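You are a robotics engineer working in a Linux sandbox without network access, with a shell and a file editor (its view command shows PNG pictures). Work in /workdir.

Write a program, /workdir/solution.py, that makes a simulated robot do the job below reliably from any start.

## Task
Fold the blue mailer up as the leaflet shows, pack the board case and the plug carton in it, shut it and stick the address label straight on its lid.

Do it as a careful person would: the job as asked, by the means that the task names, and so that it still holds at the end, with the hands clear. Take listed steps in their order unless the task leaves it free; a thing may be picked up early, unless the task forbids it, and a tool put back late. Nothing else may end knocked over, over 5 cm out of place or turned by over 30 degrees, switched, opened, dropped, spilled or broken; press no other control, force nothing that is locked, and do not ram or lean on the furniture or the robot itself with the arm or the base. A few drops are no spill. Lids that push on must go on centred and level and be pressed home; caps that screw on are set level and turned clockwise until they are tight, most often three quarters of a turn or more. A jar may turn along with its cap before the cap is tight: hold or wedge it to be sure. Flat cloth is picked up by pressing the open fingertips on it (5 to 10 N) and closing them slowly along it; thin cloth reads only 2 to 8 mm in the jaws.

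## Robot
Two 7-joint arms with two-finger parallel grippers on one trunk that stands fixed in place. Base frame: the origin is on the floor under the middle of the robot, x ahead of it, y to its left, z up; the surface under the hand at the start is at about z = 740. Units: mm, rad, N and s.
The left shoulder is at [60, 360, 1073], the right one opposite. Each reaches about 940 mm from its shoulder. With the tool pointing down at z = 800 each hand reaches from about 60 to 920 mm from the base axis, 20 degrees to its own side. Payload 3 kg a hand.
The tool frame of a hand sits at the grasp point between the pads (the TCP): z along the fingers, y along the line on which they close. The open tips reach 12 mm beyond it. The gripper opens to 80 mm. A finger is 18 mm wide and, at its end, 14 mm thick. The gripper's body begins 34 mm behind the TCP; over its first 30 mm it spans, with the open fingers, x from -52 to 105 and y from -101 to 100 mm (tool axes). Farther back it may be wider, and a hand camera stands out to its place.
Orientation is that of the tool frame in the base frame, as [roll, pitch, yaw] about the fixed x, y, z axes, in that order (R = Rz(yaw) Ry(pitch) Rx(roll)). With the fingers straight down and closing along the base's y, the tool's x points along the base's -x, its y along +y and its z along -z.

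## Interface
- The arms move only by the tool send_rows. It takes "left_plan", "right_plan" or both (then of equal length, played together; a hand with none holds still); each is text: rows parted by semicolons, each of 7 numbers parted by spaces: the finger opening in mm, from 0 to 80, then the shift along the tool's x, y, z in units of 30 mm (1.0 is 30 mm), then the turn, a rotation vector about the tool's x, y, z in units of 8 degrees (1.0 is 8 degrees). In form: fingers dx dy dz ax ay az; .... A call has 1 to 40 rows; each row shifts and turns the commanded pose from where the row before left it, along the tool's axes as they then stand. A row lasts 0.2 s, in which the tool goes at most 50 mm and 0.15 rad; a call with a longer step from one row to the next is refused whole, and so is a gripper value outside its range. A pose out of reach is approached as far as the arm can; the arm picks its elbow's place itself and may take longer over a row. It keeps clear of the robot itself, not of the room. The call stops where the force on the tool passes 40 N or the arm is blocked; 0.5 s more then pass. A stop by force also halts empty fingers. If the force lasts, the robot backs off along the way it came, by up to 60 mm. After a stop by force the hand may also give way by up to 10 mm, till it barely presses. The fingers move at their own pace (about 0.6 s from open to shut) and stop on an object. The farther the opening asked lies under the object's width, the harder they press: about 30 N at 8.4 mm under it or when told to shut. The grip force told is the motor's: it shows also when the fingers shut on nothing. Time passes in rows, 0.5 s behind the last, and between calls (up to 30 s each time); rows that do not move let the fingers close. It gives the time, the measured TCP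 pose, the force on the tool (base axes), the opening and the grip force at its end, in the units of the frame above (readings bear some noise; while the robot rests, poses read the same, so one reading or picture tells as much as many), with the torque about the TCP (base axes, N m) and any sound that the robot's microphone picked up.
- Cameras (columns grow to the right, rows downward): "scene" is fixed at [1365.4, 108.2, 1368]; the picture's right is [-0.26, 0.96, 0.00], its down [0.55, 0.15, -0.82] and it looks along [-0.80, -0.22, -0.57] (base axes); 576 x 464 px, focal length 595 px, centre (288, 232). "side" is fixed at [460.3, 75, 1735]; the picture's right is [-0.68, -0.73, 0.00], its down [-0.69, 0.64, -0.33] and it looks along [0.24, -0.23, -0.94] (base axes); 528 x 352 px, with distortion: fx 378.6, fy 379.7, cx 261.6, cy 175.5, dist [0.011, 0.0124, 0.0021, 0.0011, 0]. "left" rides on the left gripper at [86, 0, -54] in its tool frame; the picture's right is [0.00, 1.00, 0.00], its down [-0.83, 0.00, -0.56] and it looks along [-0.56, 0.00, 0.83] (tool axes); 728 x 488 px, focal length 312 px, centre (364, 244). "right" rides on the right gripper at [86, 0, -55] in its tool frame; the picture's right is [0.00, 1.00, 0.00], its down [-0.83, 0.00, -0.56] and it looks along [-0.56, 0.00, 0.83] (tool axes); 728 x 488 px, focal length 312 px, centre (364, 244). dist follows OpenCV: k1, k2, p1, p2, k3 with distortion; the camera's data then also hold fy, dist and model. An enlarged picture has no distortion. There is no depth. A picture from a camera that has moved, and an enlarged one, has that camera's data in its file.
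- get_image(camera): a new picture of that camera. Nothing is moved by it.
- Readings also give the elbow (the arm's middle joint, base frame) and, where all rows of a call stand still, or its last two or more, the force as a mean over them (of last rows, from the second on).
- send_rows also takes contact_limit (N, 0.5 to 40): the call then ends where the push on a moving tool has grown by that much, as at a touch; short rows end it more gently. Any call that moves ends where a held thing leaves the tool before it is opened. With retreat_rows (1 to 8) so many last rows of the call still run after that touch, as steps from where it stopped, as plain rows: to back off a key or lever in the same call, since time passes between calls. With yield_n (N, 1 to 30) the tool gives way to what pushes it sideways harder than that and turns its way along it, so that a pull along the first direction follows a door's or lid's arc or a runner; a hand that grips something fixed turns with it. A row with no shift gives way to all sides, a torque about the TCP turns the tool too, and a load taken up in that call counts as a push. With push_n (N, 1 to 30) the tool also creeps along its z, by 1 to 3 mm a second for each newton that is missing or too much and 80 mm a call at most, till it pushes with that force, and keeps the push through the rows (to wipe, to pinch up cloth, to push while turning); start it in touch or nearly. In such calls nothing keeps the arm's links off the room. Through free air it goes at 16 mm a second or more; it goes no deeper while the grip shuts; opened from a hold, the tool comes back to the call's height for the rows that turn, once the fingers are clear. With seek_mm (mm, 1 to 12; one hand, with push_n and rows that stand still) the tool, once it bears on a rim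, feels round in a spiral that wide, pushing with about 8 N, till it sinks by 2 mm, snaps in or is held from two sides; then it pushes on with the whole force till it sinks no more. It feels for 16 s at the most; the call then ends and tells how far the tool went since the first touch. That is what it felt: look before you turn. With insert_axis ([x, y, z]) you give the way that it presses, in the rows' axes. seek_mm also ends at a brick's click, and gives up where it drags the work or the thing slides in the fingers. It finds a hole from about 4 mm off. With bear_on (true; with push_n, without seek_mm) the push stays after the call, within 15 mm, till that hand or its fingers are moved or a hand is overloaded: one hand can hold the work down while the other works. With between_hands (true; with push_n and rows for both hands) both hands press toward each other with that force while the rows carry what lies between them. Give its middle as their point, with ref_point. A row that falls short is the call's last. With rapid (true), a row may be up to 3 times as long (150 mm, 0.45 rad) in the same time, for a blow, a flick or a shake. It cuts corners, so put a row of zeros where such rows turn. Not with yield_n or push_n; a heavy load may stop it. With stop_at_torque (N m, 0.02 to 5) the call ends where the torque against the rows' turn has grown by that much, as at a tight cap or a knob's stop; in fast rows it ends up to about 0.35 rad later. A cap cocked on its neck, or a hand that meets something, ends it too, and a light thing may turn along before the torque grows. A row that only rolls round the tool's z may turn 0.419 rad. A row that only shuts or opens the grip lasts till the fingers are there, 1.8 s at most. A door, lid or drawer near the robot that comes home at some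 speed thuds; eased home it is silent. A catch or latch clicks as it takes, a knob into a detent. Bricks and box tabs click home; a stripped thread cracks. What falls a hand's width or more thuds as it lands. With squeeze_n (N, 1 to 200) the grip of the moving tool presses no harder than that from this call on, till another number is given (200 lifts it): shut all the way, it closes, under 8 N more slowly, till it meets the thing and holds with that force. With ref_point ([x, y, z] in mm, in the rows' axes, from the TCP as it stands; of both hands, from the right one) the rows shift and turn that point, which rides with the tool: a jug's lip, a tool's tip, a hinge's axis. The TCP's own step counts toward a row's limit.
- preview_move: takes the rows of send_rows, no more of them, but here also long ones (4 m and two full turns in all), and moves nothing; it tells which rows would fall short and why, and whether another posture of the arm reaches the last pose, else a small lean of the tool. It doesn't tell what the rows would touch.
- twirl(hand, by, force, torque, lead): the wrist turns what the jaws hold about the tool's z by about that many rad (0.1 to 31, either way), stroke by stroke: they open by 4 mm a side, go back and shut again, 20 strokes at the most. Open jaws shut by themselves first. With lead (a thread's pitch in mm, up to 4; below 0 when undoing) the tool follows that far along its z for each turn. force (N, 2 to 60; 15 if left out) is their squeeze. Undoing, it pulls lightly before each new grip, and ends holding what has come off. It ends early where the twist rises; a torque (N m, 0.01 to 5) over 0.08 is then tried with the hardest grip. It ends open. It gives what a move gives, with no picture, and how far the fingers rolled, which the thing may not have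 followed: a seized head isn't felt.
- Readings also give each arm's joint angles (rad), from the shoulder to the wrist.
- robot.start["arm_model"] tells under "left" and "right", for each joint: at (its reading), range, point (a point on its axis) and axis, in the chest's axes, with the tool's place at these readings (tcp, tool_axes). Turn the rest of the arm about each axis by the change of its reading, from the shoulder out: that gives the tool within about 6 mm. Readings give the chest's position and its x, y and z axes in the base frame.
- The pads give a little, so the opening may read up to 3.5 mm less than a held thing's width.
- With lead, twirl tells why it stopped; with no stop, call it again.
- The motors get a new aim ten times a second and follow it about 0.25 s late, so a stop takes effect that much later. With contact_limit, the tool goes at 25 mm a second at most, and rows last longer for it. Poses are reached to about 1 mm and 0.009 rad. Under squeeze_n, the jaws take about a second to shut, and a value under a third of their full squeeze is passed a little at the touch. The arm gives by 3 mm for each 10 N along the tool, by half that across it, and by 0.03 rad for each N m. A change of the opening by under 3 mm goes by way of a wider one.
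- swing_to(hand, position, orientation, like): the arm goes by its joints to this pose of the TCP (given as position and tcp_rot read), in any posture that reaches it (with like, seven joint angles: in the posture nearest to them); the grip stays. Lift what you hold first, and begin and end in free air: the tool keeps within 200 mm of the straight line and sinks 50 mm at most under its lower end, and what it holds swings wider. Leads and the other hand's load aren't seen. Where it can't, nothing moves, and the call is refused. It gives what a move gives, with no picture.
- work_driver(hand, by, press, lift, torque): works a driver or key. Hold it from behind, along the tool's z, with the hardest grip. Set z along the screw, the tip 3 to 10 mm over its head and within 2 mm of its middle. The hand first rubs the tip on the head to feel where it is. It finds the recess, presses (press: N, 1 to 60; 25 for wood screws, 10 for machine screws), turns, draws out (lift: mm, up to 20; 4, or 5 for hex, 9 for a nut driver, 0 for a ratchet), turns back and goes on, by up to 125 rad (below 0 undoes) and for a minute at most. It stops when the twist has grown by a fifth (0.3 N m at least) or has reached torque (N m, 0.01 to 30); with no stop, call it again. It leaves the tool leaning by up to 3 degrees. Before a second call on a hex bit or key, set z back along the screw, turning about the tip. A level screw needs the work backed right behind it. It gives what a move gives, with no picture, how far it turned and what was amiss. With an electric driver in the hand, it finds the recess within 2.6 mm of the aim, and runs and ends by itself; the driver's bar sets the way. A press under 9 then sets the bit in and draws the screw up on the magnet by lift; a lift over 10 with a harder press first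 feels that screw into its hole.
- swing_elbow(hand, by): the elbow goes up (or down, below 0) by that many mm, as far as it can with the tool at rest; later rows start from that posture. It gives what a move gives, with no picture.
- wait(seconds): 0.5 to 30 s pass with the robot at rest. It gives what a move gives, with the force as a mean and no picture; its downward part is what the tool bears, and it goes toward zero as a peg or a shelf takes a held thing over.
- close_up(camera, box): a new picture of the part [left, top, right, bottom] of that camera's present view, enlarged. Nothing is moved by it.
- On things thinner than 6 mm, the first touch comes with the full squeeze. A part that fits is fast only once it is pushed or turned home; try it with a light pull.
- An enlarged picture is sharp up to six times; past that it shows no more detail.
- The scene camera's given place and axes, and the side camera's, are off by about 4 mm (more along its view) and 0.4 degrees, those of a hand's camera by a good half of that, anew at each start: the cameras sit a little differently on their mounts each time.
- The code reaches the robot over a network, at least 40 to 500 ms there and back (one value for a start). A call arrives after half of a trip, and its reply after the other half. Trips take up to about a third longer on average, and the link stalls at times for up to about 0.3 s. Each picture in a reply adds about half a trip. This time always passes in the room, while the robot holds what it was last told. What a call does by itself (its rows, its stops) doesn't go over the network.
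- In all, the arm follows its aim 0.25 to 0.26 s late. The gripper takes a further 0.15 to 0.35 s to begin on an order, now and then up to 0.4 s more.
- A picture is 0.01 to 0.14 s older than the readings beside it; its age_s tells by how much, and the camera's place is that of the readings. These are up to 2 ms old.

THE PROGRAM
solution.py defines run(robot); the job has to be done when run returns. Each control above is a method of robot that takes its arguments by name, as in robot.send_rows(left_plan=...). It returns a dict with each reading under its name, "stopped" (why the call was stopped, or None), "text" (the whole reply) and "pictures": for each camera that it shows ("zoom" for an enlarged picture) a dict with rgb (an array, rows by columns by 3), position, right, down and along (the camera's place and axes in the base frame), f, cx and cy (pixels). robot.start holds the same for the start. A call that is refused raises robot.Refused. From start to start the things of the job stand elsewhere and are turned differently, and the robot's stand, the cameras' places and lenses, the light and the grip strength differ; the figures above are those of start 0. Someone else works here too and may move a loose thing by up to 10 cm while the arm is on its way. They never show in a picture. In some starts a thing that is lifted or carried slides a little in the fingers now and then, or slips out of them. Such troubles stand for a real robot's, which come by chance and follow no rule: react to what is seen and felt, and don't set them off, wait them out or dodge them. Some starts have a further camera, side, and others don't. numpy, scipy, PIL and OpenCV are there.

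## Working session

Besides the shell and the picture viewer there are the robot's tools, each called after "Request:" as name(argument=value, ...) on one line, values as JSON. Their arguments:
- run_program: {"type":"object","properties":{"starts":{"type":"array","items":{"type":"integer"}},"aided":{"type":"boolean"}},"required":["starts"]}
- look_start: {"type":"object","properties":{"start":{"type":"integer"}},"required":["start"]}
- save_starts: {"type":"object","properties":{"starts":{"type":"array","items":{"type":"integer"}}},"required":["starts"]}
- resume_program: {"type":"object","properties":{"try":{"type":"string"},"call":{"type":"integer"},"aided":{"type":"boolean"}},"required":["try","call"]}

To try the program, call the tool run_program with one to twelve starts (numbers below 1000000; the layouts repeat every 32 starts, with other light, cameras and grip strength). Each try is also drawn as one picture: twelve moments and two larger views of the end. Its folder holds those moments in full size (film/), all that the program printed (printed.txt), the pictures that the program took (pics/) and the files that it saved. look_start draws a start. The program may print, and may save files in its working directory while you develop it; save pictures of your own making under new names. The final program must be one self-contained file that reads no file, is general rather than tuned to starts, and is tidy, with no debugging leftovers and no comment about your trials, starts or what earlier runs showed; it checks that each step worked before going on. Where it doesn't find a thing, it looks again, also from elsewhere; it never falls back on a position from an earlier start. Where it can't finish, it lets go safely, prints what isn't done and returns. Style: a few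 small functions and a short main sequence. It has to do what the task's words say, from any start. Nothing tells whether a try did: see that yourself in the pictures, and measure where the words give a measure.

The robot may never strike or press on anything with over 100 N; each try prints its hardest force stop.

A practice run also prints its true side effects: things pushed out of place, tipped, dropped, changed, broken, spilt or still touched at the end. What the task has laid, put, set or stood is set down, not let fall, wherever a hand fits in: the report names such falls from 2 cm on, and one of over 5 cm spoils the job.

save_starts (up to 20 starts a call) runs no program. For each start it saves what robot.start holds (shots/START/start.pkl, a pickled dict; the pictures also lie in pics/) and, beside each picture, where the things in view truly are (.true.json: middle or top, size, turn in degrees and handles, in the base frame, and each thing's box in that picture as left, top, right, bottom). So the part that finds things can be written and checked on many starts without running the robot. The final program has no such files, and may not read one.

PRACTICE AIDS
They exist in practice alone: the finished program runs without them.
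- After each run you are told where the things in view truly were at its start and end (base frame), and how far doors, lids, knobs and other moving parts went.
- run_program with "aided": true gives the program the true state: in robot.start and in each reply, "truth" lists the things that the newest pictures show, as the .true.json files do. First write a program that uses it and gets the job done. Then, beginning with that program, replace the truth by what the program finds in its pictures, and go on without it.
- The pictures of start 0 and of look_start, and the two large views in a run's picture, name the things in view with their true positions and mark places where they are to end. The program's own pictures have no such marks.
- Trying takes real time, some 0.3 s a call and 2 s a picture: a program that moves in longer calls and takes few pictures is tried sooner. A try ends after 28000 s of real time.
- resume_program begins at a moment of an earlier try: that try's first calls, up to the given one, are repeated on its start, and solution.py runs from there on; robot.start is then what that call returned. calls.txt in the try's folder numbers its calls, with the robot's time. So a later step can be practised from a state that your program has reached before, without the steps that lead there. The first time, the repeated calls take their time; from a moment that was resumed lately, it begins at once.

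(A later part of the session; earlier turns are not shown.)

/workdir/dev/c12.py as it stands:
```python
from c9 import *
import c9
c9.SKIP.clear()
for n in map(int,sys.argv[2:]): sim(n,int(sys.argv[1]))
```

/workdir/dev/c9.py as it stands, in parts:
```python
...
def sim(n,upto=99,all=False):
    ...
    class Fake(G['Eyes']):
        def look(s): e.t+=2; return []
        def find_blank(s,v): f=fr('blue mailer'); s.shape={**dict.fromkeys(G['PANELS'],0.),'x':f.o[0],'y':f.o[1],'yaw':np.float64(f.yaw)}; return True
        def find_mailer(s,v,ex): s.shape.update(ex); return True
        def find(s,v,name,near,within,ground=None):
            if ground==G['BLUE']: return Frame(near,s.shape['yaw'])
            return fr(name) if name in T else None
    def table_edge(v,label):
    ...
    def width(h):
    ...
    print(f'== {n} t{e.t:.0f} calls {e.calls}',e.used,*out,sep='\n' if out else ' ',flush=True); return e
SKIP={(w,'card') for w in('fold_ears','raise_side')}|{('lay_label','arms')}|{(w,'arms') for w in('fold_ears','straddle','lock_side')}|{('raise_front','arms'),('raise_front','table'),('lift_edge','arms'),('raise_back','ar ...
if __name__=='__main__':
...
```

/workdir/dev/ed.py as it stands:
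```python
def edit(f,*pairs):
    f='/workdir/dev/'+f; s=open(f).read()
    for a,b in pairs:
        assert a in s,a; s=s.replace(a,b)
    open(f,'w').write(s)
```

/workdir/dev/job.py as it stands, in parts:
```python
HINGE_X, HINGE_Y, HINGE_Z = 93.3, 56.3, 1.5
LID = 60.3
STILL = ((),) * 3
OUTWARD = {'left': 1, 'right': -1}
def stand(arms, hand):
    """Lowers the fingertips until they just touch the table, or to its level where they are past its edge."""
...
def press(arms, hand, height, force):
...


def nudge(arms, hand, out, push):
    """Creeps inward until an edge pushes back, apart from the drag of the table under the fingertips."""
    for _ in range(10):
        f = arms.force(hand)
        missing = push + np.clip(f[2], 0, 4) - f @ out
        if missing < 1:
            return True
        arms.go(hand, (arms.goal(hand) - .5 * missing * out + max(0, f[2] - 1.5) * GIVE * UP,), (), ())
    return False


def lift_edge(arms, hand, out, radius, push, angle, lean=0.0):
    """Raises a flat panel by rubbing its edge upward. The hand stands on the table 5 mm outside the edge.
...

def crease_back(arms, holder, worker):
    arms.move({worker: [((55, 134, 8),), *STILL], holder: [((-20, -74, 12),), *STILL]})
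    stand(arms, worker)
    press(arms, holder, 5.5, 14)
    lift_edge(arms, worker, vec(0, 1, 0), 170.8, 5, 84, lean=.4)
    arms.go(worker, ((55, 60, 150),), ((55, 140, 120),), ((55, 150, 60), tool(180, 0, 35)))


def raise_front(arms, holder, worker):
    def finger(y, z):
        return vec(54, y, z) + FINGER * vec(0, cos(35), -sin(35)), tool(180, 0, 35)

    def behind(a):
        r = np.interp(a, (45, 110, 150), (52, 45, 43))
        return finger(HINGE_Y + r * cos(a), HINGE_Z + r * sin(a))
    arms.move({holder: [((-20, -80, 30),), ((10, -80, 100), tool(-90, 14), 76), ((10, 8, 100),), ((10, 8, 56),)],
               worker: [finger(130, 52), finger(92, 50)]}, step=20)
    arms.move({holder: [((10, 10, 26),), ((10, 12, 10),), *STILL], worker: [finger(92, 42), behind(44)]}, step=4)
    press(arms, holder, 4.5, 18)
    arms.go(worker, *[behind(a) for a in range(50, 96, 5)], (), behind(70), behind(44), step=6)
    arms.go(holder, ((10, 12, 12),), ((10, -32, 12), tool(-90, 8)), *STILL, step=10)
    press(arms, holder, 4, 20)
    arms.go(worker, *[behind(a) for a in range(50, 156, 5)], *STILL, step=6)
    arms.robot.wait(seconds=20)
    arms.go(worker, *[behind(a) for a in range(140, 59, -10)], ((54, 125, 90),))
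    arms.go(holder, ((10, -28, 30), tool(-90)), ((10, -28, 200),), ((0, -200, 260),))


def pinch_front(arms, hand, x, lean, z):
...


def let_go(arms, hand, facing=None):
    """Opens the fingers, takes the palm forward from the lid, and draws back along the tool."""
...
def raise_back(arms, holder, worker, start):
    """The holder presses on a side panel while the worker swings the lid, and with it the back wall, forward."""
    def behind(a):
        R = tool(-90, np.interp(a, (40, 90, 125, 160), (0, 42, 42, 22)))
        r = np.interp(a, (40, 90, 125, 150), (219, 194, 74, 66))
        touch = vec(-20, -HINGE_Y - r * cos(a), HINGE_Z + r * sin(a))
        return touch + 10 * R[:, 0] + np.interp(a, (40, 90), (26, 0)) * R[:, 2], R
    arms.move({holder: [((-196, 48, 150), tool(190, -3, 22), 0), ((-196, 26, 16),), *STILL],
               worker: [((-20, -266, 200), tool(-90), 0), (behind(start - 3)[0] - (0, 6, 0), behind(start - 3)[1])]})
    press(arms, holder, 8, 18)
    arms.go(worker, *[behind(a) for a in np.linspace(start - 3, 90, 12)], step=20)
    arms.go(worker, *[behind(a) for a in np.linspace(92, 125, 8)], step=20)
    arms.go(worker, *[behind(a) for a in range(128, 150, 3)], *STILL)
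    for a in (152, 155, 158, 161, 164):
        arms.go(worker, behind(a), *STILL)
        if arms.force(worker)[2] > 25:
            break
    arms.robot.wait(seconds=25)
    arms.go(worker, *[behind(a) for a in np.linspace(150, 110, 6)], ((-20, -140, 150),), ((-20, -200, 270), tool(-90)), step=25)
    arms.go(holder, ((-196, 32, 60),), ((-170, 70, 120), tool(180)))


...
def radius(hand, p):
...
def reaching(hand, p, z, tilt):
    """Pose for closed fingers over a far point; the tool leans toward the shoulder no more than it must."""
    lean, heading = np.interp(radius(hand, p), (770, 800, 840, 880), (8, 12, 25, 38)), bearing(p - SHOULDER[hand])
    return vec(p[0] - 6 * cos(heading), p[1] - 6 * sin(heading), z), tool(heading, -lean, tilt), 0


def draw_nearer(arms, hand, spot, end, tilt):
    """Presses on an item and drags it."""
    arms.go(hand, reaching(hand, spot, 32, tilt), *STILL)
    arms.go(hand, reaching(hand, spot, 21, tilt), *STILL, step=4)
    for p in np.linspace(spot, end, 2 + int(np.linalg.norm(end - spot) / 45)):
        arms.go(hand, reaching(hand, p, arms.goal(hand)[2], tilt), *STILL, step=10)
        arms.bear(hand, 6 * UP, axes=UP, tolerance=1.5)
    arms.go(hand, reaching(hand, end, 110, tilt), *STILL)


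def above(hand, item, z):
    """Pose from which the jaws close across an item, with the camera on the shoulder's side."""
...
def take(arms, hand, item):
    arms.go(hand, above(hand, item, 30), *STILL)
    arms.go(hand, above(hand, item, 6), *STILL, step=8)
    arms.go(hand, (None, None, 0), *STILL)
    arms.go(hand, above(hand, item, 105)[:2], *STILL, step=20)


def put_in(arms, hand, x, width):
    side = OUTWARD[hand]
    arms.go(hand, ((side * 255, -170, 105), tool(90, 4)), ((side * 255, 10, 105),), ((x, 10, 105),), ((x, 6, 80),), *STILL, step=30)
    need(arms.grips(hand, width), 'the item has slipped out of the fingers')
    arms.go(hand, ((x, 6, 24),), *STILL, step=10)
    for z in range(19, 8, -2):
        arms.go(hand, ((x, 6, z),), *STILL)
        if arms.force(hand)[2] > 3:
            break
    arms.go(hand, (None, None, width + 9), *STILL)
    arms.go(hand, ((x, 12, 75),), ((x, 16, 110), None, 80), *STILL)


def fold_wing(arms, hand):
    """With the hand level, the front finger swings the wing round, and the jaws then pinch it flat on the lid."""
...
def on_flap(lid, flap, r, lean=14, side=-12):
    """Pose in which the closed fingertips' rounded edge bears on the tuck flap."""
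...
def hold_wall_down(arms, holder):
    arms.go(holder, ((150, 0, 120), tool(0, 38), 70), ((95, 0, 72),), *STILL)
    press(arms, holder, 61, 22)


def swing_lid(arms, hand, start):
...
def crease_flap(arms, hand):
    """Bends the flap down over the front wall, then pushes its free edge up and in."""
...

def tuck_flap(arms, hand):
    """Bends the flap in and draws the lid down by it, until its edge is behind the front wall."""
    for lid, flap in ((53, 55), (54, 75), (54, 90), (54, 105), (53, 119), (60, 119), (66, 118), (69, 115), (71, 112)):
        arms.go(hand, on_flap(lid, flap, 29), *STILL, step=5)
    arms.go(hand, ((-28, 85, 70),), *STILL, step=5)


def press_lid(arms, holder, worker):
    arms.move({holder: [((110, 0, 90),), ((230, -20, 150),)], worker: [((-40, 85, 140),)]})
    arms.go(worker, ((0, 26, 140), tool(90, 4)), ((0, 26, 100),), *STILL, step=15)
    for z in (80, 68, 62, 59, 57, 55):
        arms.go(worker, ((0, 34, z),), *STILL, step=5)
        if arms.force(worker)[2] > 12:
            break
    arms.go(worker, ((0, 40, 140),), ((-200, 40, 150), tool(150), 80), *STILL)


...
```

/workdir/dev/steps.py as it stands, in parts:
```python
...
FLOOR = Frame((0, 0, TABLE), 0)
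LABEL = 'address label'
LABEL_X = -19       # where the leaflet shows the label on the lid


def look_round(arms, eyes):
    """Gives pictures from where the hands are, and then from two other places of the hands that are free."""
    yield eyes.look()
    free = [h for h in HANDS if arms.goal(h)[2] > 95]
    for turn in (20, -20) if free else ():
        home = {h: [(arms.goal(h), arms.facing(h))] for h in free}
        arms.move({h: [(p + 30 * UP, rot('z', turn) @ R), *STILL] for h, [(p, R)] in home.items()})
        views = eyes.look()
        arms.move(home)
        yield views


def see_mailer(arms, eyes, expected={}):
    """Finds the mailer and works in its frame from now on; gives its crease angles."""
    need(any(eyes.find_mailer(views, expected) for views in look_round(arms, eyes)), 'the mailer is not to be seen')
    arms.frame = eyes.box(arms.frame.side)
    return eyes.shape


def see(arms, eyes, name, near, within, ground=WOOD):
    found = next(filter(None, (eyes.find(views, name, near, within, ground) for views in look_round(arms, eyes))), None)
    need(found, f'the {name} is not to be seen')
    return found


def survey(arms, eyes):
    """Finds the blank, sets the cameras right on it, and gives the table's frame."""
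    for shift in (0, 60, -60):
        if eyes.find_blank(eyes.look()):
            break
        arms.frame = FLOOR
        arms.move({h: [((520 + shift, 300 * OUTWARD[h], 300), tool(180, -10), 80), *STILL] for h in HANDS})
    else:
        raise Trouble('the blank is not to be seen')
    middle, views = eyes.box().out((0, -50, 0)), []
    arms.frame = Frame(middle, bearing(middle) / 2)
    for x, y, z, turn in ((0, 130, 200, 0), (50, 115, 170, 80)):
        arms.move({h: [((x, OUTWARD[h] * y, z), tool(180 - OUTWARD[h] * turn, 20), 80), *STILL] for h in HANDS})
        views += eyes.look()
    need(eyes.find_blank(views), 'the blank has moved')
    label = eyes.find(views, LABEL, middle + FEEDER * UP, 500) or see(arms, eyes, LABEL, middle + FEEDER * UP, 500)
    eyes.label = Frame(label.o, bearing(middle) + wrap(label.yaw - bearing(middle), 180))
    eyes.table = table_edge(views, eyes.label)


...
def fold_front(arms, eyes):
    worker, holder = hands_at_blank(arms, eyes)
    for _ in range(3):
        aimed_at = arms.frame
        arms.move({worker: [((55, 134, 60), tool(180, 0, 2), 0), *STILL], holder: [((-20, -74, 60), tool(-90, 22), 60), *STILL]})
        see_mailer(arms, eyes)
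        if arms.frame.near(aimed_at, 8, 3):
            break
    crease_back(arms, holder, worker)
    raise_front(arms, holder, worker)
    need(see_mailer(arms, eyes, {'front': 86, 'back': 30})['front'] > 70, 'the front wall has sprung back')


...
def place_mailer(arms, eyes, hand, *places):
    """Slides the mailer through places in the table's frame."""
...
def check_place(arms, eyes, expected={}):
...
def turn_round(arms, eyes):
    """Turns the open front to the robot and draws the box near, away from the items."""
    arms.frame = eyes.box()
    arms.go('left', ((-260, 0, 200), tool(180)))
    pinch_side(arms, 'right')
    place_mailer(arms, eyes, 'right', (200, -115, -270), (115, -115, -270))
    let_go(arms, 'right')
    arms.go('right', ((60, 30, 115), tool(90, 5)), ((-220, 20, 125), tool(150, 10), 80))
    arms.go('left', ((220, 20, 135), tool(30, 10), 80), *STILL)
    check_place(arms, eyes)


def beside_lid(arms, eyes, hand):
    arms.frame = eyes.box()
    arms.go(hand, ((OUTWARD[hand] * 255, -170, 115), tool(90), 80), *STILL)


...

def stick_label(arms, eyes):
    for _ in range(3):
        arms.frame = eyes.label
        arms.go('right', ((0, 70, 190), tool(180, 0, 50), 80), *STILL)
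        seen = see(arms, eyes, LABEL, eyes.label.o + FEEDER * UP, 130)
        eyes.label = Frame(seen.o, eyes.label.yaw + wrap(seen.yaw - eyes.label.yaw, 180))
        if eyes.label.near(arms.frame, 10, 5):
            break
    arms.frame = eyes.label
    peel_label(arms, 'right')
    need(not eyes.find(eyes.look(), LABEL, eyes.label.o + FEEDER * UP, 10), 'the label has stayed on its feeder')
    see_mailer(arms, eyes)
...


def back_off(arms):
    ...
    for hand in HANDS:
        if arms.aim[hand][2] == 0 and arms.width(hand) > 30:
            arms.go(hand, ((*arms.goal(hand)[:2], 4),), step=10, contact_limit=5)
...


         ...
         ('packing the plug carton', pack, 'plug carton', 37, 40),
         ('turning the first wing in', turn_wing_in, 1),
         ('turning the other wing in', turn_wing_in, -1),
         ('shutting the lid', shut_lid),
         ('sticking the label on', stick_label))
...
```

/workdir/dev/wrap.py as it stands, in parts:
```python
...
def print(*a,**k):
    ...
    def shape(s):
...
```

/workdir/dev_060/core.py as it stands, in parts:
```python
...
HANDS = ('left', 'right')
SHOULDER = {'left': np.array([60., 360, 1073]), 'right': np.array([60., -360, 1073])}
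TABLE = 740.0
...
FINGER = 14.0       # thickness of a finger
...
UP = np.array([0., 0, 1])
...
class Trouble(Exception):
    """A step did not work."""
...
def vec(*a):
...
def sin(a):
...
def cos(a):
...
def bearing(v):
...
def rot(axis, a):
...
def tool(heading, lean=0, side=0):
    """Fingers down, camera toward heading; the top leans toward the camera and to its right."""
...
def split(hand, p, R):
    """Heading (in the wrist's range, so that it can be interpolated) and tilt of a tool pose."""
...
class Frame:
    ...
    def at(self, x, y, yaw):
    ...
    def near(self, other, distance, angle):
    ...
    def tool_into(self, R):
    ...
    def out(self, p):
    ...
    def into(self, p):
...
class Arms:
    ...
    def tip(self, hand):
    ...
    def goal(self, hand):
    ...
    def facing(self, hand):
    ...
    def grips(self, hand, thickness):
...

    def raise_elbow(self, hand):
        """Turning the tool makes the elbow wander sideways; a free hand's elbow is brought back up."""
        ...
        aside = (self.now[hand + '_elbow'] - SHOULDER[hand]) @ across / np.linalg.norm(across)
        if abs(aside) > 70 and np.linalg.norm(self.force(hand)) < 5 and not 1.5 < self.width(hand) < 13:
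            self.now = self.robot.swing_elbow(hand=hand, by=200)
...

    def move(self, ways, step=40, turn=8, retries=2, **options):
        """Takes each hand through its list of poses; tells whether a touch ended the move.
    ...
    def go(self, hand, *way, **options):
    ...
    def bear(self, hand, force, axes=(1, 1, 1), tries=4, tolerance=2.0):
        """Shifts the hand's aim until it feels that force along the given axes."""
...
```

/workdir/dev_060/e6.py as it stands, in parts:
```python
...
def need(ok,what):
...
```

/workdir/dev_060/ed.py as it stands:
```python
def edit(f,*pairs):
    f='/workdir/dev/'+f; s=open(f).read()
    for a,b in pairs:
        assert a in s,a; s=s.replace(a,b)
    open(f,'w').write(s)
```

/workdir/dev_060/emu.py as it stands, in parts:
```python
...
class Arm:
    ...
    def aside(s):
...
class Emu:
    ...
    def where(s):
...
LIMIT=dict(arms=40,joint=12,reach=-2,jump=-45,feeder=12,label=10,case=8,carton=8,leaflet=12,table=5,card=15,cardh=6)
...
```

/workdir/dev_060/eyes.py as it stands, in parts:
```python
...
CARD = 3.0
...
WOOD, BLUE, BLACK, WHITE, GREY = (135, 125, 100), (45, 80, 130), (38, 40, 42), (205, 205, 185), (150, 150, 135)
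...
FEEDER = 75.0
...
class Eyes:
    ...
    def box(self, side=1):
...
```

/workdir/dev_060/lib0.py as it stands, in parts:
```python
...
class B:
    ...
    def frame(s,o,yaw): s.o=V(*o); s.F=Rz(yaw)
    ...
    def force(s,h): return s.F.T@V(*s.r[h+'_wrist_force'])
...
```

```bash
cd /workdir && grep -h -E "^SEE address" runs/060_start{0,9}/log.txt runs/061_start56/log.txt | cut -c1-100; cp -r dev dev_061; cd dev && cat > /tmp/e.py <<'EOF'
import sys; sys.path.insert(0,'/workdir/dev')
from ed import edit
edit('job.py',
("""        nudge(arms, hand, out, push)
""","""        need(nudge(arms, hand, out, push), 'the finger does not feel the edge')
"""),
("""def crease_back(arms, holder, worker):
    arms.move({worker: [((55, 134, 8),), *STILL], holder: [((-20, -74, 12),), *STILL]})
    stand(arms, worker)
    press(arms, holder, 5.5, 14)
    lift_edge(arms, worker, vec(0, 1, 0), 170.8, 5, 84, lean=.4)
    arms.go(worker, ((55, 60, 150),), ((55, 140, 120),), ((55, 150, 60), tool(180, 0, 35)))


def raise_front(arms, holder, worker):
    def finger(y, z):
        return vec(54, y, z) + FINGER * vec(0, cos(35), -sin(35)), tool(180, 0, 35)
""","""def crease_back(arms, holder, worker):
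    \"\"\"The holder keeps the back wall down while the worker lifts the blank's front, which then stays in the air.\"\"\"
    arms.move({worker: [((55, 134, 8),), *STILL], holder: [((-20, -74, 12),), *STILL]})
    stand(arms, worker)
    press(arms, holder, 5.5, 14)
    lift_edge(arms, worker, vec(0, 1, 0), 170.8, 5, 84, lean=.4)
    arms.go(worker, ((55, 60, 150),), ((55, 140, 120),), ((55, 150, 60), tool(180, -10, 34)))


def raise_front(arms, holder, worker, gap):
    \"\"\"The worker goes under the front wall's edge, at the height gap, and swings it over while the holder presses the floor down.\"\"\"
    def finger(y, z):
        return vec(54, y, z) + FINGER * vec(0, cos(34), -sin(34)), tool(180, -10, 34)
"""),
("""    arms.move({holder: [((-20, -80, 30),), ((10, -80, 100), tool(-90, 14), 76), ((10, 8, 100),), ((10, 8, 56),)],
               worker: [finger(130, 52), finger(92, 50)]}, step=20)
    arms.move({holder: [((10, 10, 26),), ((10, 12, 10),), *STILL], worker: [finger(92, 42), behind(44)]}, step=4)
""","""    arms.move({holder: [((-20, -80, 30),), ((-5, -80, 100), tool(-90, 14), 76), ((-5, 8, 100),), ((-5, 8, 56),)],
               worker: [finger(130, gap + 2), finger(92, gap)]}, step=20)
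    arms.move({holder: [((-5, 10, 26),), ((-5, 12, 10),), *STILL], worker: [finger(92, 42), behind(44)]}, step=4)
"""),
("""((10, 12, 12),), ((10, -32, 12), tool(-90, 8))""","""((-5, 12, 12),), ((-5, -32, 12), tool(-90, 8))"""),
("""((10, -28, 30), tool(-90)), ((10, -28, 200),)""","""((-5, -28, 30), tool(-90)), ((-5, -28, 200),)"""),
("""    \"\"\"Pose for closed fingers over a far point; the tool leans toward the shoulder no more than it must.\"\"\"
    lean, heading = np.interp(radius(hand, p), (770, 800, 840, 880), (8, 12, 25, 38)), bearing(p - SHOULDER[hand])
    return vec(p[0] - 6 * cos(heading), p[1] - 6 * sin(heading), z), tool(heading, -lean, tilt), 0


def draw_nearer(arms, hand, spot, end, tilt):
    \"\"\"Presses on an item and drags it.\"\"\"
    arms.go(hand, reaching(hand, spot, 32, tilt), *STILL)
    arms.go(hand, reaching(hand, spot, 21, tilt), *STILL, step=4)
    for p in np.linspace(spot, end, 2 + int(np.linalg.norm(end - spot) / 45)):
        arms.go(hand, reaching(hand, p, arms.goal(hand)[2], tilt), *STILL, step=10)
        arms.bear(hand, 6 * UP, axes=UP, tolerance=1.5)
    arms.go(hand, reaching(hand, end, 110, tilt), *STILL)
""","""    \"\"\"Pose with the closed fingers' lowest corner over a far point; the tool leans toward the shoulder no more than it must.\"\"\"
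    R = tool(bearing(p - SHOULDER[hand]), -np.interp(radius(hand, p), (770, 800, 840, 880), (8, 12, 25, 38)), tilt)
    return vec(*p[:2], z) + R[:, :2] @ (vec(7, 11) * np.clip(10 * R[2, :2], -1, 1)), R, 0


def draw_nearer(arms, hand, spot, end, tilt):
    \"\"\"Presses on an item and drags it, as long as the finger stays on top of it.\"\"\"
    arms.go(hand, reaching(hand, spot, 28, tilt), *STILL)
    z = 15
    for k, p in enumerate(np.linspace(spot, end, 2 + int(np.linalg.norm(end - spot) / 45))):
        arms.go(hand, reaching(hand, p, z, tilt), *STILL, step=10 if k else 4)
        arms.bear(hand, 6 * UP, axes=UP, tolerance=1.5)
        z += arms.goal(hand)[2] - reaching(hand, p, z, tilt)[0][2]
        if arms.force(hand)[2] < 2:
            break
    arms.go(hand, reaching(hand, p, 110, tilt), *STILL)
"""),
("""    side = OUTWARD[hand]
    arms.go(hand, ((side * 255, -170, 105), tool(90, 4)), ((side * 255, 10, 105),), ((x, 10, 105),), ((x, 6, 80),), *STILL, step=30)
""","""    arms.go(hand, ((x, 10, 105),), ((x, 6, 80),), *STILL, step=30)
"""),
("press(arms, holder, 61, 22)","press(arms, holder, 61, 26)"),
("""def tuck_flap(arms, hand):""","""def tuck_flap(arms, hand, more):"""),
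("""    for lid, flap in ((53, 55), (54, 75), (54, 90), (54, 105), (53, 119), (60, 119), (66, 118), (69, 115), (71, 112)):
        arms.go(hand, on_flap(lid, flap, 29), *STILL, step=5)
    arms.go(hand, ((-28, 85, 70),), *STILL, step=5)
""","""    for lid, flap in ((53, 55), (54, 75), (54, 90), (54, 105), (54, 120), (60, 122), (66, 121), (69, 117), (71, 112)):
        arms.go(hand, on_flap(lid, flap + more * (flap > 115), 29), *STILL, step=5)
    arms.go(hand, ((-28, 100, 70),), ((-28, 105, 115),), ((-40, 80, 140),), *STILL, step=10)
"""),
("""    arms.move({holder: [((110, 0, 90),), ((230, -20, 150),)], worker: [((-40, 85, 140),)]})
""","""    arms.go(holder, ((110, 0, 90),), ((230, -20, 150),))
"""),
)
edit('steps.py',
("""def look_round(arms, eyes):
    \"\"\"Gives pictures from where the hands are, and then from two other places of the hands that are free.\"\"\"
    yield eyes.look()
    free = [h for h in HANDS if arms.goal(h)[2] > 95]
    for turn in (20, -20) if free else ():
        home = {h: [(arms.goal(h), arms.facing(h))] for h in free}
        arms.move({h: [(p + 30 * UP, rot('z', turn) @ R), *STILL] for h, [(p, R)] in home.items()})
        views = eyes.look()
        arms.move(home)
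        yield views
""","""def carries(arms, hand):
    return arms.aim[hand][2] == 0 and arms.width(hand) > 30


def look_round(arms, eyes, target):
    \"\"\"Gives pictures from where the hands are, and then twice more with the free hands on either side of the target.\"\"\"
    yield eyes.look()
    posts = {h: vec(np.clip(target[0], 560, 660), target[1] + 200 * OUTWARD[h], TABLE + 240) for h in HANDS}
    free = [h for h in HANDS if arms.goal(h)[2] > 95 and not carries(arms, h) and radius(h, posts[h]) < 780]
    for heading in (100, 50) if free else ():
        home = {h: [((*arms.goal(h)[:2], 240), arms.facing(h)), (arms.goal(h),)] for h in free}
        arms.move({h: [home[h][0], (arms.frame.into(posts[h]), arms.frame.tool_into(tool(OUTWARD[h] * heading))), *STILL] for h in free})
        views = eyes.look()
        arms.move(home)
        yield views
"""),
("for views in look_round(arms, eyes)), 'the mailer","for views in look_round(arms, eyes, eyes.box().o)), 'the mailer"),
("for views in look_round(arms, eyes))), None)","for views in look_round(arms, eyes, near))), None)"),
("""    need(eyes.find_blank(views), 'the blank has moved')
    label = eyes.find(views, LABEL, middle + FEEDER * UP, 500) or see(arms, eyes, LABEL, middle + FEEDER * UP, 500)
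""","""    need(eyes.find_blank(views), 'the blank has moved')
    arms.move({'left': [((50, 150, 130),)], 'right': [((-90, -150, 190), tool(-30)), *STILL]})
    label = see(arms, eyes, LABEL, arms.frame.out((-280, -130, FEEDER)), 300)
"""),
("""    crease_back(arms, holder, worker)
    raise_front(arms, holder, worker)
""","""    raised = eyes.shape['front'] > 22
    if eyes.shape['back'] < 20 and not raised:
        crease_back(arms, holder, worker)
    elif not raised:
        arms.go(holder, ((-20, -74, 5.5),), *STILL, step=4)
    raise_front(arms, holder, worker, 22 if raised else 50)
"""),
("""        arms.move({worker: [((55, 134, 60), tool(180, 0, 2), 0), *STILL], holder""","""        arms.move({worker: [((55, 134, 60), tool(180, 0, 2), 0), *STILL], holder"""),
("""(200, -115, -270), (115, -115, -270))""","""WORKPLACE, PARKING['right'])"""),
("""LABEL_X = -19       # where the leaflet shows the label on the lid
""","""LABEL_X = -19       # where the leaflet shows the label on the lid
# Places of the box in the table's frame: for closing it, and out of the way of the arm that fetches an item.
WORKPLACE = (200, -115, -270)
PARKING = {'left': (175, -255, -295), 'right': (110, -112, -270)}
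"""),
)
s=open('steps.py').read()
a=s.index('def beside_lid'); b=s.index('def stick_label')
s=s[:a]+'''def stand_by(arms, eyes, hand):
    arms.frame = eyes.table
    arms.go(hand, ((285, 140, 115) if hand == 'left' else (320, -385, 115), tool(180), 80), *STILL)


def grip_front(arms, eyes, hand):
    """The hand goes round its own end of the box and pinches the front wall."""
    arms.frame = eyes.box(-OUTWARD[hand])
    arms.go(hand, ((-250, 10, 130), tool(135, 5)), ((-200, 50, 135), tool(180, 10)), ((-40, 70, 135),))
    pinch_front(arms, hand, -25, 6, 38)


def leave_front(arms, hand):
    let_go(arms, hand)
    arms.go(hand, ((-60, 70, 135),), ((-215, 30, 150), None, 80), *STILL)


def bring_to(arms, eyes, hand, place):
    """Slides the box to a place, unless it is there already. The way leads round the label's feeder."""
    if not eyes.box().near(eyes.table.at(*place), 25, 10):
        grip_front(arms, eyes, hand)
        place_mailer(arms, eyes, hand, (175, *WORKPLACE[1:]), place)
        leave_front(arms, hand)
        check_place(arms, eyes)


def fetch(arms, eyes, name):
    """Brings a hand over the item. One that lies too far off, or behind the upright lid, is first dragged aside."""
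    for hand in HANDS:
        stand_by(arms, eyes, hand)
    item = see(arms, eyes, name, eyes.table.out((380, -220, 0)), 330)
    across = eyes.table.into(item.o)[1]
    hand, tilt = ('left', -16) if across > -125 else ('right', np.interp(across, (-335, -245), (-10, 18)))
    see_mailer(arms, eyes)
    bring_to(arms, eyes, hand, PARKING[hand])

    def handy(p, margin=0):
        beside = eyes.box().into(p)[0] * OUTWARD[hand] - (235 if hand == 'left' else 185)
        return min(785 - radius(hand, p), beside) > margin
    arms.frame = FLOOR
    for _ in range(6):
        line = np.linspace(item.o, eyes.table.out((290, -45 if hand == 'left' else -345, 0)), 60)
        over = above(hand, item, 105) if handy(item.o) else (reaching(hand, line[12], 110, tilt)[0], reaching(hand, item.o, 0, tilt)[1], 80)
        arms.go(hand, over, *STILL)
        aimed_at, item = item, see(arms, eyes, name, item.o, 150)
        if item.near(aimed_at, 15, 20):
            if handy(aimed_at.o):
                return hand, item
            end = next((p for p in line if handy(p, 15)), line[-1])
            draw_nearer(arms, hand, item.o, end, tilt)
            item = see(arms, eyes, name, end, 150)
    raise Trouble(f'the {name} does not come within reach')


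def lies_inside(eyes, item):
    return item and (np.abs(eyes.box().into(item.o)[:2]) < (70, 35)).all()


def pack(arms, eyes, name, x, width):
    if lies_inside(eyes, eyes.find(eyes.look(), name, eyes.box().out((0, 0, CARD)), 70, BLUE)):
        return
    hand, item = fetch(arms, eyes, name)
    take(arms, hand, item)
    arms.frame, beside = eyes.box(), (OUTWARD[hand] * 255, 10, 105)
    arms.go(hand, ((beside[0], min(arms.goal(hand)[1], 0) * .7, 105), tool(90, 4)), (beside,), *STILL, step=30)
    need(arms.grips(hand, width), f'the {name} has slipped out of the fingers')
    see_mailer(arms, eyes)
    put_in(arms, hand, x, width)
    item = see(arms, eyes, name, arms.frame.out((x, 0, CARD)), 60, BLUE)
    arms.go(hand, (beside + 25 * UP,), *STILL)
    need(lies_inside(eyes, item), f'the {name} is not in the box')
    see_mailer(arms, eyes)


def turn_wings_in(arms, eyes):
    nearer = 1 if eyes.table.into(eyes.box().o)[1] > -185 else -1
    for side in (nearer, -nearer):
        worker, holder = HANDS[::side]
        if eyes.shape['wing', side] < 80:
            grip_front(arms, eyes, holder)
            if side == nearer:
                place_mailer(arms, eyes, holder, WORKPLACE)
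            arms.bear(holder, 8 * UP)
            see_mailer(arms, eyes)
            fold_wing(arms, worker)
            leave_front(arms, holder)
            need(see_mailer(arms, eyes, {('wing', side): 100})['wing', side] > 80, 'a wing has sprung back')


def shut_lid(arms, eyes):
    arms.frame = eyes.box()
    arms.go('right', ((-200, 30, 260), tool(120), 0))
    hold_wall_down(arms, 'left')
    if eyes.shape['flap'] < 45:
        swing_lid(arms, 'right', eyes.shape['lid'])
        crease_flap(arms, 'right')
    else:
        arms.go('right', ((-40, 110, 170), tool(90, 14, -12)), ((-40, 80, 140),), *STILL)
    for more in (0, 4, 8, None):
        if see_mailer(arms, eyes, {'lid': 58, 'flap': 75, 'back': 88})['flap'] > 85:
            break
        need(more is not None, 'the flap does not go behind the front wall')
        arms.bear('left', 26 * UP, axes=UP)
        tuck_flap(arms, 'right', more)
    press_lid(arms, 'left', 'right')
    eyes.shape.update({('wing', 1): 90, ('wing', -1): 90})
    need(see_mailer(arms, eyes, {'lid': 90, 'flap': 88})['lid'] > 82, 'the lid has not stayed shut')


'''+s[b:]
s=s.replace("""         ('turning the first wing in', turn_wing_in, 1),
         ('turning the other wing in', turn_wing_in, -1),
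""","""         ('turning the wings in', turn_wings_in),
""").replace("if arms.aim[hand][2] == 0 and arms.width(hand) > 30:","if carries(arms, hand):")
open('steps.py','w').write(s)
EOF
python3 /tmp/e.py && cd .. && ./mk dbg && echo ok
```

```text
SEE address label cpu5 (420,-212,8) err(0,0,-0.5) [0.84, 0.56, 0.55, 0.84, 0.78, 0.65]
SEE address label cpu1 (421,-212,8) err(1,-0,0.0) [0.82, 0.69, 0.81]
SEE address label cpu2 (435,-159,-2) err(15,61,-9.2) [0.5, 0.3, 0.08]
SEE address label cpu1 (561,-4,86) err(-1,4,-3.0) [0.88, 0.9, 0.69]
SEE address label cpu5 (353,-300,-2) err(2,-1,0.5) [0.66, 0.57, 0.56, 0.87, 0.61, 0.61]
SEE address label cpu1 (353,-300,-1) err(2,-1,0.8) [0.84, 0.78, 0.83]
SEE address label cpu1 (372,-290,100) err(22,18,-78.2) [0.13, 0.39, 0.08]
SEE address label cpu1 (562,-111,87) err(-1,6,-3.0) [0.88, 0.89, 0.72]
SEE address label cpu6 (408,-242,16) err(0,0,0.0) [0.65, 0.56, 0.55, 0.87, 0.83, 0.47]
SEE address label cpu2 (409,-242,16) err(1,0,0.2) [0.83, 0.74, 0.82]
SEE address label cpu2 (397,-218,62) err(-14,31,46.2) [0.12, 0.13, 0.09]
SEE address label cpu1 (612,-56,88) err(-0,6,-2.0) [0.9, 0.91, 0.86]
ok
```

```bash
cd /workdir/dev && cat > /tmp/e.py <<'EOF'
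import sys; sys.path.insert(0,'/workdir/dev')
from ed import edit
edit('job.py',
("""    need(arms.grips(hand, width), 'the item has slipped out of the fingers')
    arms.go(hand, ((x, 6, 24),), *STILL, step=10)
    for z in range(19, 8, -2):
        arms.go(hand, ((x, 6, z),), *STILL)
        if arms.force(hand)[2] > 3:
            break
""","""    for z in (26, *range(20, 8, -2)):
        if arms.grips(hand, width) and arms.force(hand)[2] < 3:
            arms.go(hand, ((x, 6, z),), *STILL, step=10)
"""))
edit('steps.py',
("""def lies_inside(eyes, item):
    return item and (np.abs(eyes.box().into(item.o)[:2]) < (70, 35)).all()


""",""),
("""    if lies_inside(eyes, eyes.find(eyes.look(), name, eyes.box().out((0, 0, CARD)), 70, BLUE)):
        return
""",""),
("""    item = see(arms, eyes, name, arms.frame.out((x, 0, CARD)), 60, BLUE)
""","""    inside = arms.frame.into(see(arms, eyes, name, arms.frame.out((x / 2, 0, CARD)), 70, BLUE).o)
"""),
("need(lies_inside(eyes, item), f","need(abs(inside[0]) < 70 and abs(inside[1]) < 35, f"),
("""        if see_mailer(arms, eyes, {'lid': 58, 'flap': 75, 'back': 88})['flap'] > 85:
""","""        shape = see_mailer(arms, eyes, {'lid': 58, 'flap': 75, 'back': 88})
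        if shape['lid'] + shape['flap'] > 145:
"""))
edit('c9.py',("def find_mailer(s,v,ex): s.shape.update(ex); return True","def find_mailer(s,v,ex):\n            s.shape.update(ex)\n            if ex.get('lid')==58: s.n=getattr(s,'n',0)+1; s.shape.update(lid=[0,50,72][s.n],flap=[0,62,98][s.n])\n            return True"),
("|{('raise_front','arms'),('raise_front','table'),('lift_edge','arms'),('raise_back','arms')}",""))
EOF
python3 /tmp/e.py; time ./em 15 16 31 9 0 2
```

```text
== 15 t1057 calls 356['r', 'r'] fold_front lift_edge: arms=18(cam/wrist#18) fold_front raise_front: arms=9(palm/palm#26) table=1(l.palm#26) turn_ears_in1 fold_ears: feeder=10(r.fing#54) roll_side-1 raise_side: joint=9(lq7#124) pack40 fetch: joint=11(rq7#198) pack40 draw_nearer: joint=11(rq7#199) shut_lid tuck_flap: cardh=-16(r.palm#306)
== 16 t992 calls 318['r', 'l'] fold_front crease_back: arms=26(cam/wrist#18) fold_front lift_edge: arms=-0(cam/wrist#17) fold_front raise_front: arms=9(palm/palm#25) table=1(l.palm#25) fold_back raise_back: label=10(l.palm#30) roll_side1 raise_side: joint=0(rq7#67) roll_side1 let_go: card=12(l.wrist#98) pack40 let_go: arms=31(l6/fore#193) pack40 pack: arms=16(l6/fore#216) pack40 put_in: arms=-9(l6/fore#206) turn_wings_in pinch_front: arms=33(l6/fore#218)
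== 31 t1004 calls 321['r', 'r'] fold_front lift_edge: arms=17(cam/wrist#18) fold_front raise_front: arms=9(palm/palm#26) table=1(l.palm#26) turn_sideways slide: card=9(l.wrist#47) turn_sideways let_go: card=14(l.wrist#48) turn_ears_in1 fold_ears: feeder=11(r.fing#54) roll_side1 let_go: card=10(l.wrist#100) shut_lid crease_flap: arms=28(wrist/wrist#264)
== 9 t1094 calls 378['r', 'l'] fold_front lift_edge: arms=34(cam/wrist#17) fold_front raise_front: arms=9(palm/palm#25) table=1(l.palm#25) roll_side1 raise_side: joint=1(rq7#67) roll_side1 let_go: card=12(l.wrist#98) pack54 stand_by: jump=-54(rq1#167) pack54 fetch: joint=1(rq1#179) pack54 draw_nearer: joint=0(rq1#175) pack54 take: joint=0(rq1#180) pack54 pack: jump=-46(rq1#209) joint=2(rq1#188) pack54 put_in: joint=0(rq1#195) pack40 fetch: reach=-36(l#225) jump=-48(lq5#225) joint=4(lq4#225) pack40 draw_nearer: reach=-8(l#223) jump=-48(lq4#222) joint=4(lq4#224) pack40 take: reach=-36(l#230) joint=1(lq2#228) pack40 pack: reach=-116(l#231) arms=-17(l6/wrist#242) joint=4(lq4#231) card=13(l.l7#24
== 0 t1006 calls 322['r', 'r'] fold_front lift_edge: arms=35(cam/wrist#18) fold_front raise_front: arms=9(palm/palm#26) table=1(l.palm#26) turn_sideways slide: card=5(l.wrist#47) turn_sideways let_go: card=12(l.wrist#48) pack40 take: card=12(r.wrist#203)
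== 2 t1016 calls 326['r', 'l'] fold_front lift_edge: arms=23(cam/wrist#18) fold_front raise_front: arms=9(palm/palm#26) table=1(l.palm#26) roll_side-1 raise_side: joint=2(lq7#124) pack40 pack: arms=33(l6/fore#224) pack40 put_in: arms=3(l6/fore#214)
real	0m50.711s
user	1m32.818s
sys	0m0.872s
```

```bash
cd /workdir/dev && cat > /tmp/e.py <<'EOF'
import sys; sys.path.insert(0,'/workdir/dev')
from ed import edit
edit('job.py',
("""    R = tool(bearing(p - SHOULDER[hand]), -np.interp(radius(hand, p), (770, 800, 840, 880), (8, 12, 25, 38)), tilt)
    return vec(*p[:2], z) + R[:, :2] @ (vec(7, 11) * np.clip(10 * R[2, :2], -1, 1)), R, 0
""","""    heading = bearing(p - SHOULDER[hand])
    R = tool(heading, -np.interp(radius(hand, p), (770, 800, 840, 880), (8, 12, 25, 38)), tilt)
    return vec(p[0] - 9 * cos(heading), p[1] - 9 * sin(heading), z) + R[:, :2] @ (vec(6, 11) * np.clip(10 * R[2, :2], -1, 1)), R, 0
"""))
edit('steps.py',
("""    arms.go(hand, ((285, 140, 115) if hand == 'left' else (320, -385, 115), tool(180), 80), *STILL)
""","""    arms.go(hand, ((285, 140, 115), tool(180), 80) if hand == 'left' else ((330, -420, 155), tool(180, 0, -15), 80), *STILL)
"""))
EOF
python3 /tmp/e.py; W=1000 ./em 16 9 | sed 's/.*roll_side1 let_go//'; python3 - <<'EOF'
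from c9 import *
print(tool(180,0,-15)[:,2])
EOF
```

```text
: card=12(l.wrist#98) pack54 stand_by: jump=-49(rq3#166) pack54 fetch: joint=1(rq1#168) pack54 take: joint=0(rq1#170) pack54 pack: joint=8(rq1#174) pack54 put_in: joint=0(rq1#177) turn_wings_in grip_front: joint=0(rq1#246) turn_wings_in pinch_front: joint=1(rq1#247) turn_wings_in fold_wing: joint=0(rq3#243) turn_wings_in let_go: joint=1(rq1#261) shut_lid swing_lid: jump=-90(rq5#271) joint=3(rq1#271) shut_lid crease_flap: joint=0(rq1#273) shut_lid tuck_flap: joint=1(rq1#309) cardh=-16(r.palm#308) shut_lid press_lid: joint=0(rq1#316) cardh=3(r.palm#325)
: card=12(l.wrist#98) pack54 fetch: joint=1(rq1#179) pack54 draw_nearer: joint=1(rq1#175) pack54 take: joint=0(rq1#180) pack54 pack: jump=-47(rq1#209) joint=3(rq1#188) pack54 put_in: joint=0(rq1#191) turn_wings_in grip_front: joint=0(rq1#260) turn_wings_in pinch_front: joint=0(rq1#261) turn_wings_in fold_wing: joint=1(rq3#257) turn_wings_in let_go: joint=0(rq1#275) shut_lid swing_lid: jump=-92(rq5#285) joint=2(rq1#285) shut_lid crease_flap: joint=0(rq1#287) shut_lid tuck_flap: joint=1(rq1#317) cardh=-16(r.palm#322) shut_lid press_lid: joint=0(rq1#332) cardh=3(r.palm#339)
[ 3.16961915e-17  2.58819045e-01 -9.65925826e-01]
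```

```bash
cd /workdir && for d in runs/060_start9 runs/061_start48 runs/061_start63 runs/060_start7; do echo $d; grep -E 'q\[ ?-?[12]\.[0-9]|elbow' $d/log.txt | python3 -c "
import sys,re
last=None
for l in sys.stdin:
    m=re.findall(r'(?:q|-> )\[([^\]]*)\]',l); q=[list(map(float,x.split())) for x in m]; q=[x for x in q if abs(x[0])>1.3 or abs(x[2])>1.2]
    t=l.split()[1].split('<')[0]
    if q and t!=last: print('  ',l.split()[0],l.split()[1][:30],q[0])
    last=t if q else None
" | head -14; done
```

```text
runs/060_start9
   #204 slide<place_mailer [1.4, 0.7, -0.7, 2.1, 0.8, 0.3, 0.2]
   #207 raise_elbow<let_go [1.6, 0.3, -0.8, 2.5, -0.0, 0.2, 0.9]
runs/061_start48
   #222 slide<place_mailer [1.4, 0.7, -0.7, 2.1, 0.8, 0.3, 0.2]
   #225 raise_elbow<let_go [1.6, 0.3, -0.8, 2.5, -0.0, 0.2, 0.9]
runs/061_start63
   #221 slide<place_mailer [1.4, 0.7, -0.6, 2.2, 0.6, 0.2, 0.3]
   #222 let_go<turn_round [1.7, 0.5, -0.9, 2.3, 0.5, 0.3, 0.4]
runs/060_start7
   #198 slide<place_mailer [1.4, 0.8, -0.6, 2.0, 0.7, 0.3, 0.3]
   #200 let_go<turn_round [1.9, 0.5, -0.9, 2.3, 0.5, 0.4, 0.5]
   #201 raise_elbow<let_go [1.5, 0.4, -0.6, 2.4, -0.1, 0.3, 1.0]
```

```bash
cd /workdir/dev && cat > /tmp/e.py <<'EOF'
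import sys; sys.path.insert(0,'/workdir/dev')
from ed import edit
edit('job.py',
("above(hand, item, 105)[:2]","above(hand, item, CARRY)[:2]"),
("LID = 60.3\n","LID = 60.3          # height of the shut lid\nCARRY = 92          # height of the fingertips with an item that is to pass over the walls\n"),
("arms.go(hand, ((x, 10, 105),), ((x, 6, 80),), *STILL, step=30)","arms.go(hand, ((x, 10, CARRY),), ((x, 6, 80),), *STILL, step=30)"),
("((x, 12, 75),), ((x, 16, 110), None, 80)","((x, 12, 75),), ((x, 16, 100), None, 80)"))
edit('steps.py',
("""    arms.go('right', ((60, 30, 115), tool(90, 5)), ((-220, 20, 125), tool(150, 10), 80))
    arms.go('left', ((220, 20, 135), tool(30, 10), 80), *STILL)
""","""    arms.go('right', ((60, 20, 100), tool(90, 4)), ((-250, 10, CARRY), None, 80))
    arms.go('left', ((220, 20, 135), tool(30, 10), 80), *STILL)
"""),
("((-250, 10, 130), tool(135, 5)), ((-200, 50, 135), tool(180, 10)), ((-40, 70, 135),))","((-250, 10, 100), tool(110)), ((-150, 55, 100), tool(140)), ((-40, 70, 105), tool(180, 6)))"),
("(OUTWARD[hand] * 255, 10, 105)","(OUTWARD[hand] * 255, 10, CARRY)"),
("min(arms.goal(hand)[1], 0) * .7, 105)","min(arms.goal(hand)[1], 0) * .7, CARRY)"),
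("arms.go(hand, (beside + 25 * UP,), *STILL)","arms.go(hand, (beside + 6 * UP,), *STILL)"),
)
edit('c9.py',("'put_in','hold_wall_down')","'put_in','hold_wall_down','tuck_flap','press_lid')"))
EOF
python3 /tmp/e.py; W=1000 ./em 16 9 25 31 7 17| sed 's/ .*roll_side1 let_go//'
```

```text
==: card=12(l.wrist#98) turn_wings_in grip_front: cardh=3(r.palm#243) shut_lid crease_flap: arms=13(wrist/wrist#271)
==: card=12(l.wrist#98) turn_wings_in grip_front: cardh=3(r.palm#241) shut_lid crease_flap: arms=13(wrist/wrist#269)
==: card=11(l.wrist#100) pack40 fetch: reach=-41(l#201) jump=-84(lq5#201) joint=1(lq2#201) pack40 draw_nearer: reach=-12(l#198) jump=-67(lq4#198) joint=0(lq7#199) pack40 take: reach=-41(l#206) joint=0(lq2#204) pack40 pack: reach=-115(l#218) arms=27(l6/wrist#218) card=-4(l.l7#218) cardh=-16(l.palm#218) pack40 put_in: reach=-112(l#208) arms=16(l6/wrist#217) joint=6(lq2#209) card=-20(l.l6#209) turn_wings_in grip_front: reach=-120(l#219) arms=15(l6/wrist#219) card=-3(l.l7#219) cardh=-17(l.cam#219) turn_wings_in pinch_front: reach=-103(l#220) jump=-81(lq3#220) arms=13(l6/wrist#220) card=-14(l.l6#221) cardh=-12(l.p turn_wings_in slide: reach=-162(l#222) card=-18(l.l6#222) cardh=-10(l.palm#222) turn_wings_in fold
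==: card=10(l.wrist#100) pack40 fetch: joint=6(rq7#198) pack40 draw_nearer: joint=6(rq7#199) turn_wings_in grip_front: cardh=3(l.palm#247) shut_lid crease_flap: arms=30(wrist/wrist#275)
== 7 t1006 calls 328['r', 'l'] fold_front lift_edge: arms=36(cam/wrist#17) fold_front raise_front: arms=9(palm/palm#25) table=1(l.palm#25) roll_side1 raise_side: joint=0(rq7#67) turn_wings_in grip_front: cardh=3(r.palm#244)
== 17 t1012 calls 325['r', 'l'] fold_front lift_edge: arms=32(cam/wrist#17) fold_front raise_front: arms=9(palm/palm#25) table=1(l.palm#25) turn_ears_in1 fold_ears: feeder=11(r.fing#52) roll_side1 raise_side: joint=1(rq7#67) turn_wings_in grip_front: cardh=3(r.palm#241)
```

```bash
cd /workdir/dev && cat > /tmp/e.py <<'EOF'
import sys; sys.path.insert(0,'/workdir/dev')
from ed import edit
edit('job.py',
("""    heading = bearing(p - SHOULDER[hand])
    R = tool(heading, -np.interp(radius(hand, p), (770, 800, 840, 880), (8, 12, 25, 38)), tilt)
    return vec(p[0] - 9 * cos(heading), p[1] - 9 * sin(heading), z) + R[:, :2] @ (vec(6, 11) * np.clip(10 * R[2, :2], -1, 1)), R, 0
""","""    heading, r = bearing(p - SHOULDER[hand]), radius(hand, p)
    R = tool(heading, -np.interp(r, (770, 800, 840, 880, 905), (8, 12, 25, 38, 46)), tilt)
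    touch = vec(*p[:2], z) - np.interp(r, (870, 905), (8, 14)) * vec(cos(heading), sin(heading), 0)
    return touch + R[:, :2] @ (vec(6, 11) * np.clip(10 * R[2, :2], -1, 1)), R, 0
"""))
edit('steps.py',("('left', -16) if","('left', 0) if"),
("((-150, 55, 100), tool(140)), ((-40, 70, 105), tool(180, 6))","((-170, 65, 100), tool(135)), ((-40, 75, 105), tool(170, 6))"))
EOF
python3 /tmp/e.py; W=1000 ./em 16 9 25 3 6 19| sed 's/ t.*roll_side1 let_go//; s/fold_front.*table=1(l.palm#2.)//'
```

```text
== 16: card=12(l.wrist#98) shut_lid crease_flap: arms=11(wrist/wrist#269)
== 9: card=12(l.wrist#98) shut_lid crease_flap: arms=11(wrist/wrist#267)
== 25: card=11(l.wrist#100)
== 3 t1011 calls 324['r', 'l']  fold_back raise_back: arms=17(wrist/wrist#39)
== 6 t994 calls 320['r', 'l']  fold_back raise_back: arms=14(wrist/wrist#41) roll_side-1 raise_side: joint=6(lq7#125)
== 19 t1016 calls 327['r', 'l']  fold_back raise_back: arms=6(wrist/wrist#41) roll_side-1 raise_side: joint=12(lq7#125)
```

```bash
cd /workdir/dev && export OMP_NUM_THREADS=1 OPENBLAS_NUM_THREADS=1; cut -c1-200 /tmp/em_25.txt; cat > c13.py <<'EOF'
from c9 import *
import c9
n,upto,tag=int(sys.argv[1]),int(sys.argv[2]),sys.argv[3]
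o=Emu.send_rows
def sr(s,**k):
    w=s.where(); keep=s.notes; s.notes=collections.defaultdict(dict); s.where=lambda:w; r=o(s,**k); del s.where
    if tag in w:
        A=sys._getframe(1).f_locals['self']; N=s.notes[w]
        print(s.calls,w,*[f"{h[0].upper()}{np.int32(A.tip(h) if 0 else A.frame.into(s.arm[h].p+12*s.arm[h].R[:,2]))} W{np.int32(A.frame.into(s.arm[h].P[4]))} as{s.arm[h].aside():.0f}" for h in HANDS],*[f'{k}={v:.0f}({i.split("#")[0]})' for k,(v,i) in N.items() if v<LIMIT[k]])
    s.notes=keep; return r
Emu.send_rows=sr
sim(n,upto)
EOF
python3 c13.py 19 3 raise_back | tr -s ' '
```

```text
== 25 t995 calls 319
['r', 'l']
  fold_front crease_back: arms=39(cam/wrist#19)
  fold_front lift_edge<crease_back: arms=14(cam/wrist#18)
  fold_front raise_front: arms=9(palm/palm#26) table=1(l.palm#26)
  turn_ears_in1 pinch_front<hold_front: card=-5(l.wrist#51)
  turn_ears_in1 fold_ears: feeder=10(r.fing#54)
  roll_side1 raise_side: joint=1(rq7#69)
  roll_side1 let_go: card=11(l.wrist#100)
33 raise_back<fold_back L[-195 26 16] W[-273 63 235] as-84 R[ -20 -267 74] W[ -98 -306 293] as3
34 raise_back<fold_back L[-196 26 1] W[-271 61 222] as-95 R[ -20 -267 74] W[ -98 -306 293] as3
35 raise_back<fold_back L[-196 26 1] W[-271 61 222] as-95 R[-20 -63 188] W[-101 -186 373] as32
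36 raise_back<fold_back L[-196 26 1] W[-271 61 222] as-95 R[-20 -21 55] W[ -88 -126 255] as76
37 raise_back<fold_back L[-196 26 1] W[-271 61 222] as-95 R[-20 -8 30] W[-106 -99 230] as35 arms=28(wrist/wrist)
38 raise_back<fold_back L[-196 26 1] W[-271 61 222] as-95 R[-20 -6 28] W[-107 -97 227] as28 arms=21(wrist/wrist)
39 raise_back<fold_back L[-196 26 1] W[-271 61 222] as-95 R[-20 -5 25] W[-107 -94 225] as21 arms=15(wrist/wrist)
40 raise_back<fold_back L[-196 26 1] W[-271 61 222] as-95 R[-20 -4 22] W[-108 -91 222] as14 arms=10(wrist/wrist)
41 raise_back<fold_back L[-196 26 1] W[-271 61 222] as-95 R[-19 -3 19] W[-107 -89 220] as10 arms=6(wrist/wrist)
42 raise_back<fold_back L[-196 26 1] W[-271 61 222] as-95 R[-20 -2 15] W[-107 -88 217] as11 arms=6(wrist/wrist)
43 raise_back<fold_back L[-196 26 1] W[-271 61 222] as-95 R[ -20 -199 270] W[ -95 -245 489] as-2 arms=26(wrist/wrist)
44 raise_back<fold_back L[-170 69 120] W[-251 102 339] as-5 R[ -20 -199 270] W[ -95 -245 489] as-2
== 19 t176 calls 44 []
```

```bash
cd /workdir/dev && export OMP_NUM_THREADS=1 OPENBLAS_NUM_THREADS=1; cat > /tmp/e.py <<'EOF'
import sys; sys.path.insert(0,'/workdir/dev')
from ed import edit
edit('core.py',("def raise_elbow(self, hand):","def raise_elbow(self, hand, slack=70):"),("abs(aside) > 70 and","abs(aside) > slack and"))
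edit('job.py',("touch = vec(-20, -HINGE_Y - r","touch = vec(-5, -HINGE_Y - r"),("[((-20, -266, 200), tool(-90), 0)","[((-5, -266, 200), tool(-90), 0)"),
("    press(arms, holder, 8, 18)\n","    arms.raise_elbow(holder, 25)\n    press(arms, holder, 8, 18)\n"),
("((-20, -140, 150),), ((-20, -200, 270), tool(-90)), step=25","((-5, -140, 150),), ((-5, -200, 270), tool(-90)), step=25"))
EOF
python3 /tmp/e.py; python3 c12.py 3 19 3 6 4 20 13 1 29 12| tr -d '\n' | tr -s ' ' | sed 's/fold_front raise_front: arms=9[^ ]* table=1[^ ]*//g; s/==/\n/g'
```

```text
 19 t177 calls 45[]  fold_back raise_back: arms=20(wrist/wrist#42)
 3 t174 calls 43[]  fold_back raise_back: arms=30(wrist/wrist#40)
 6 t176 calls 44[]  fold_back raise_back: arms=28(wrist/wrist#41)
 4 t171 calls 41[]  fold_back raise_back: arms=33(wrist/wrist#38)
 20 t171 calls 41[]  13 t177 calls 45[]  fold_back raise_back: arms=21(wrist/wrist#42) cardh=-15(r.cam#37)
 1 t170 calls 40[]  fold_back raise_back: arms=-9(wrist/wrist#37)
 29 t174 calls 43[]  fold_back raise_back: arms=27(wrist/wrist#40)
 12 t174 calls 43[]  fold_back raise_back: arms=-17(wrist/wrist#41)
```

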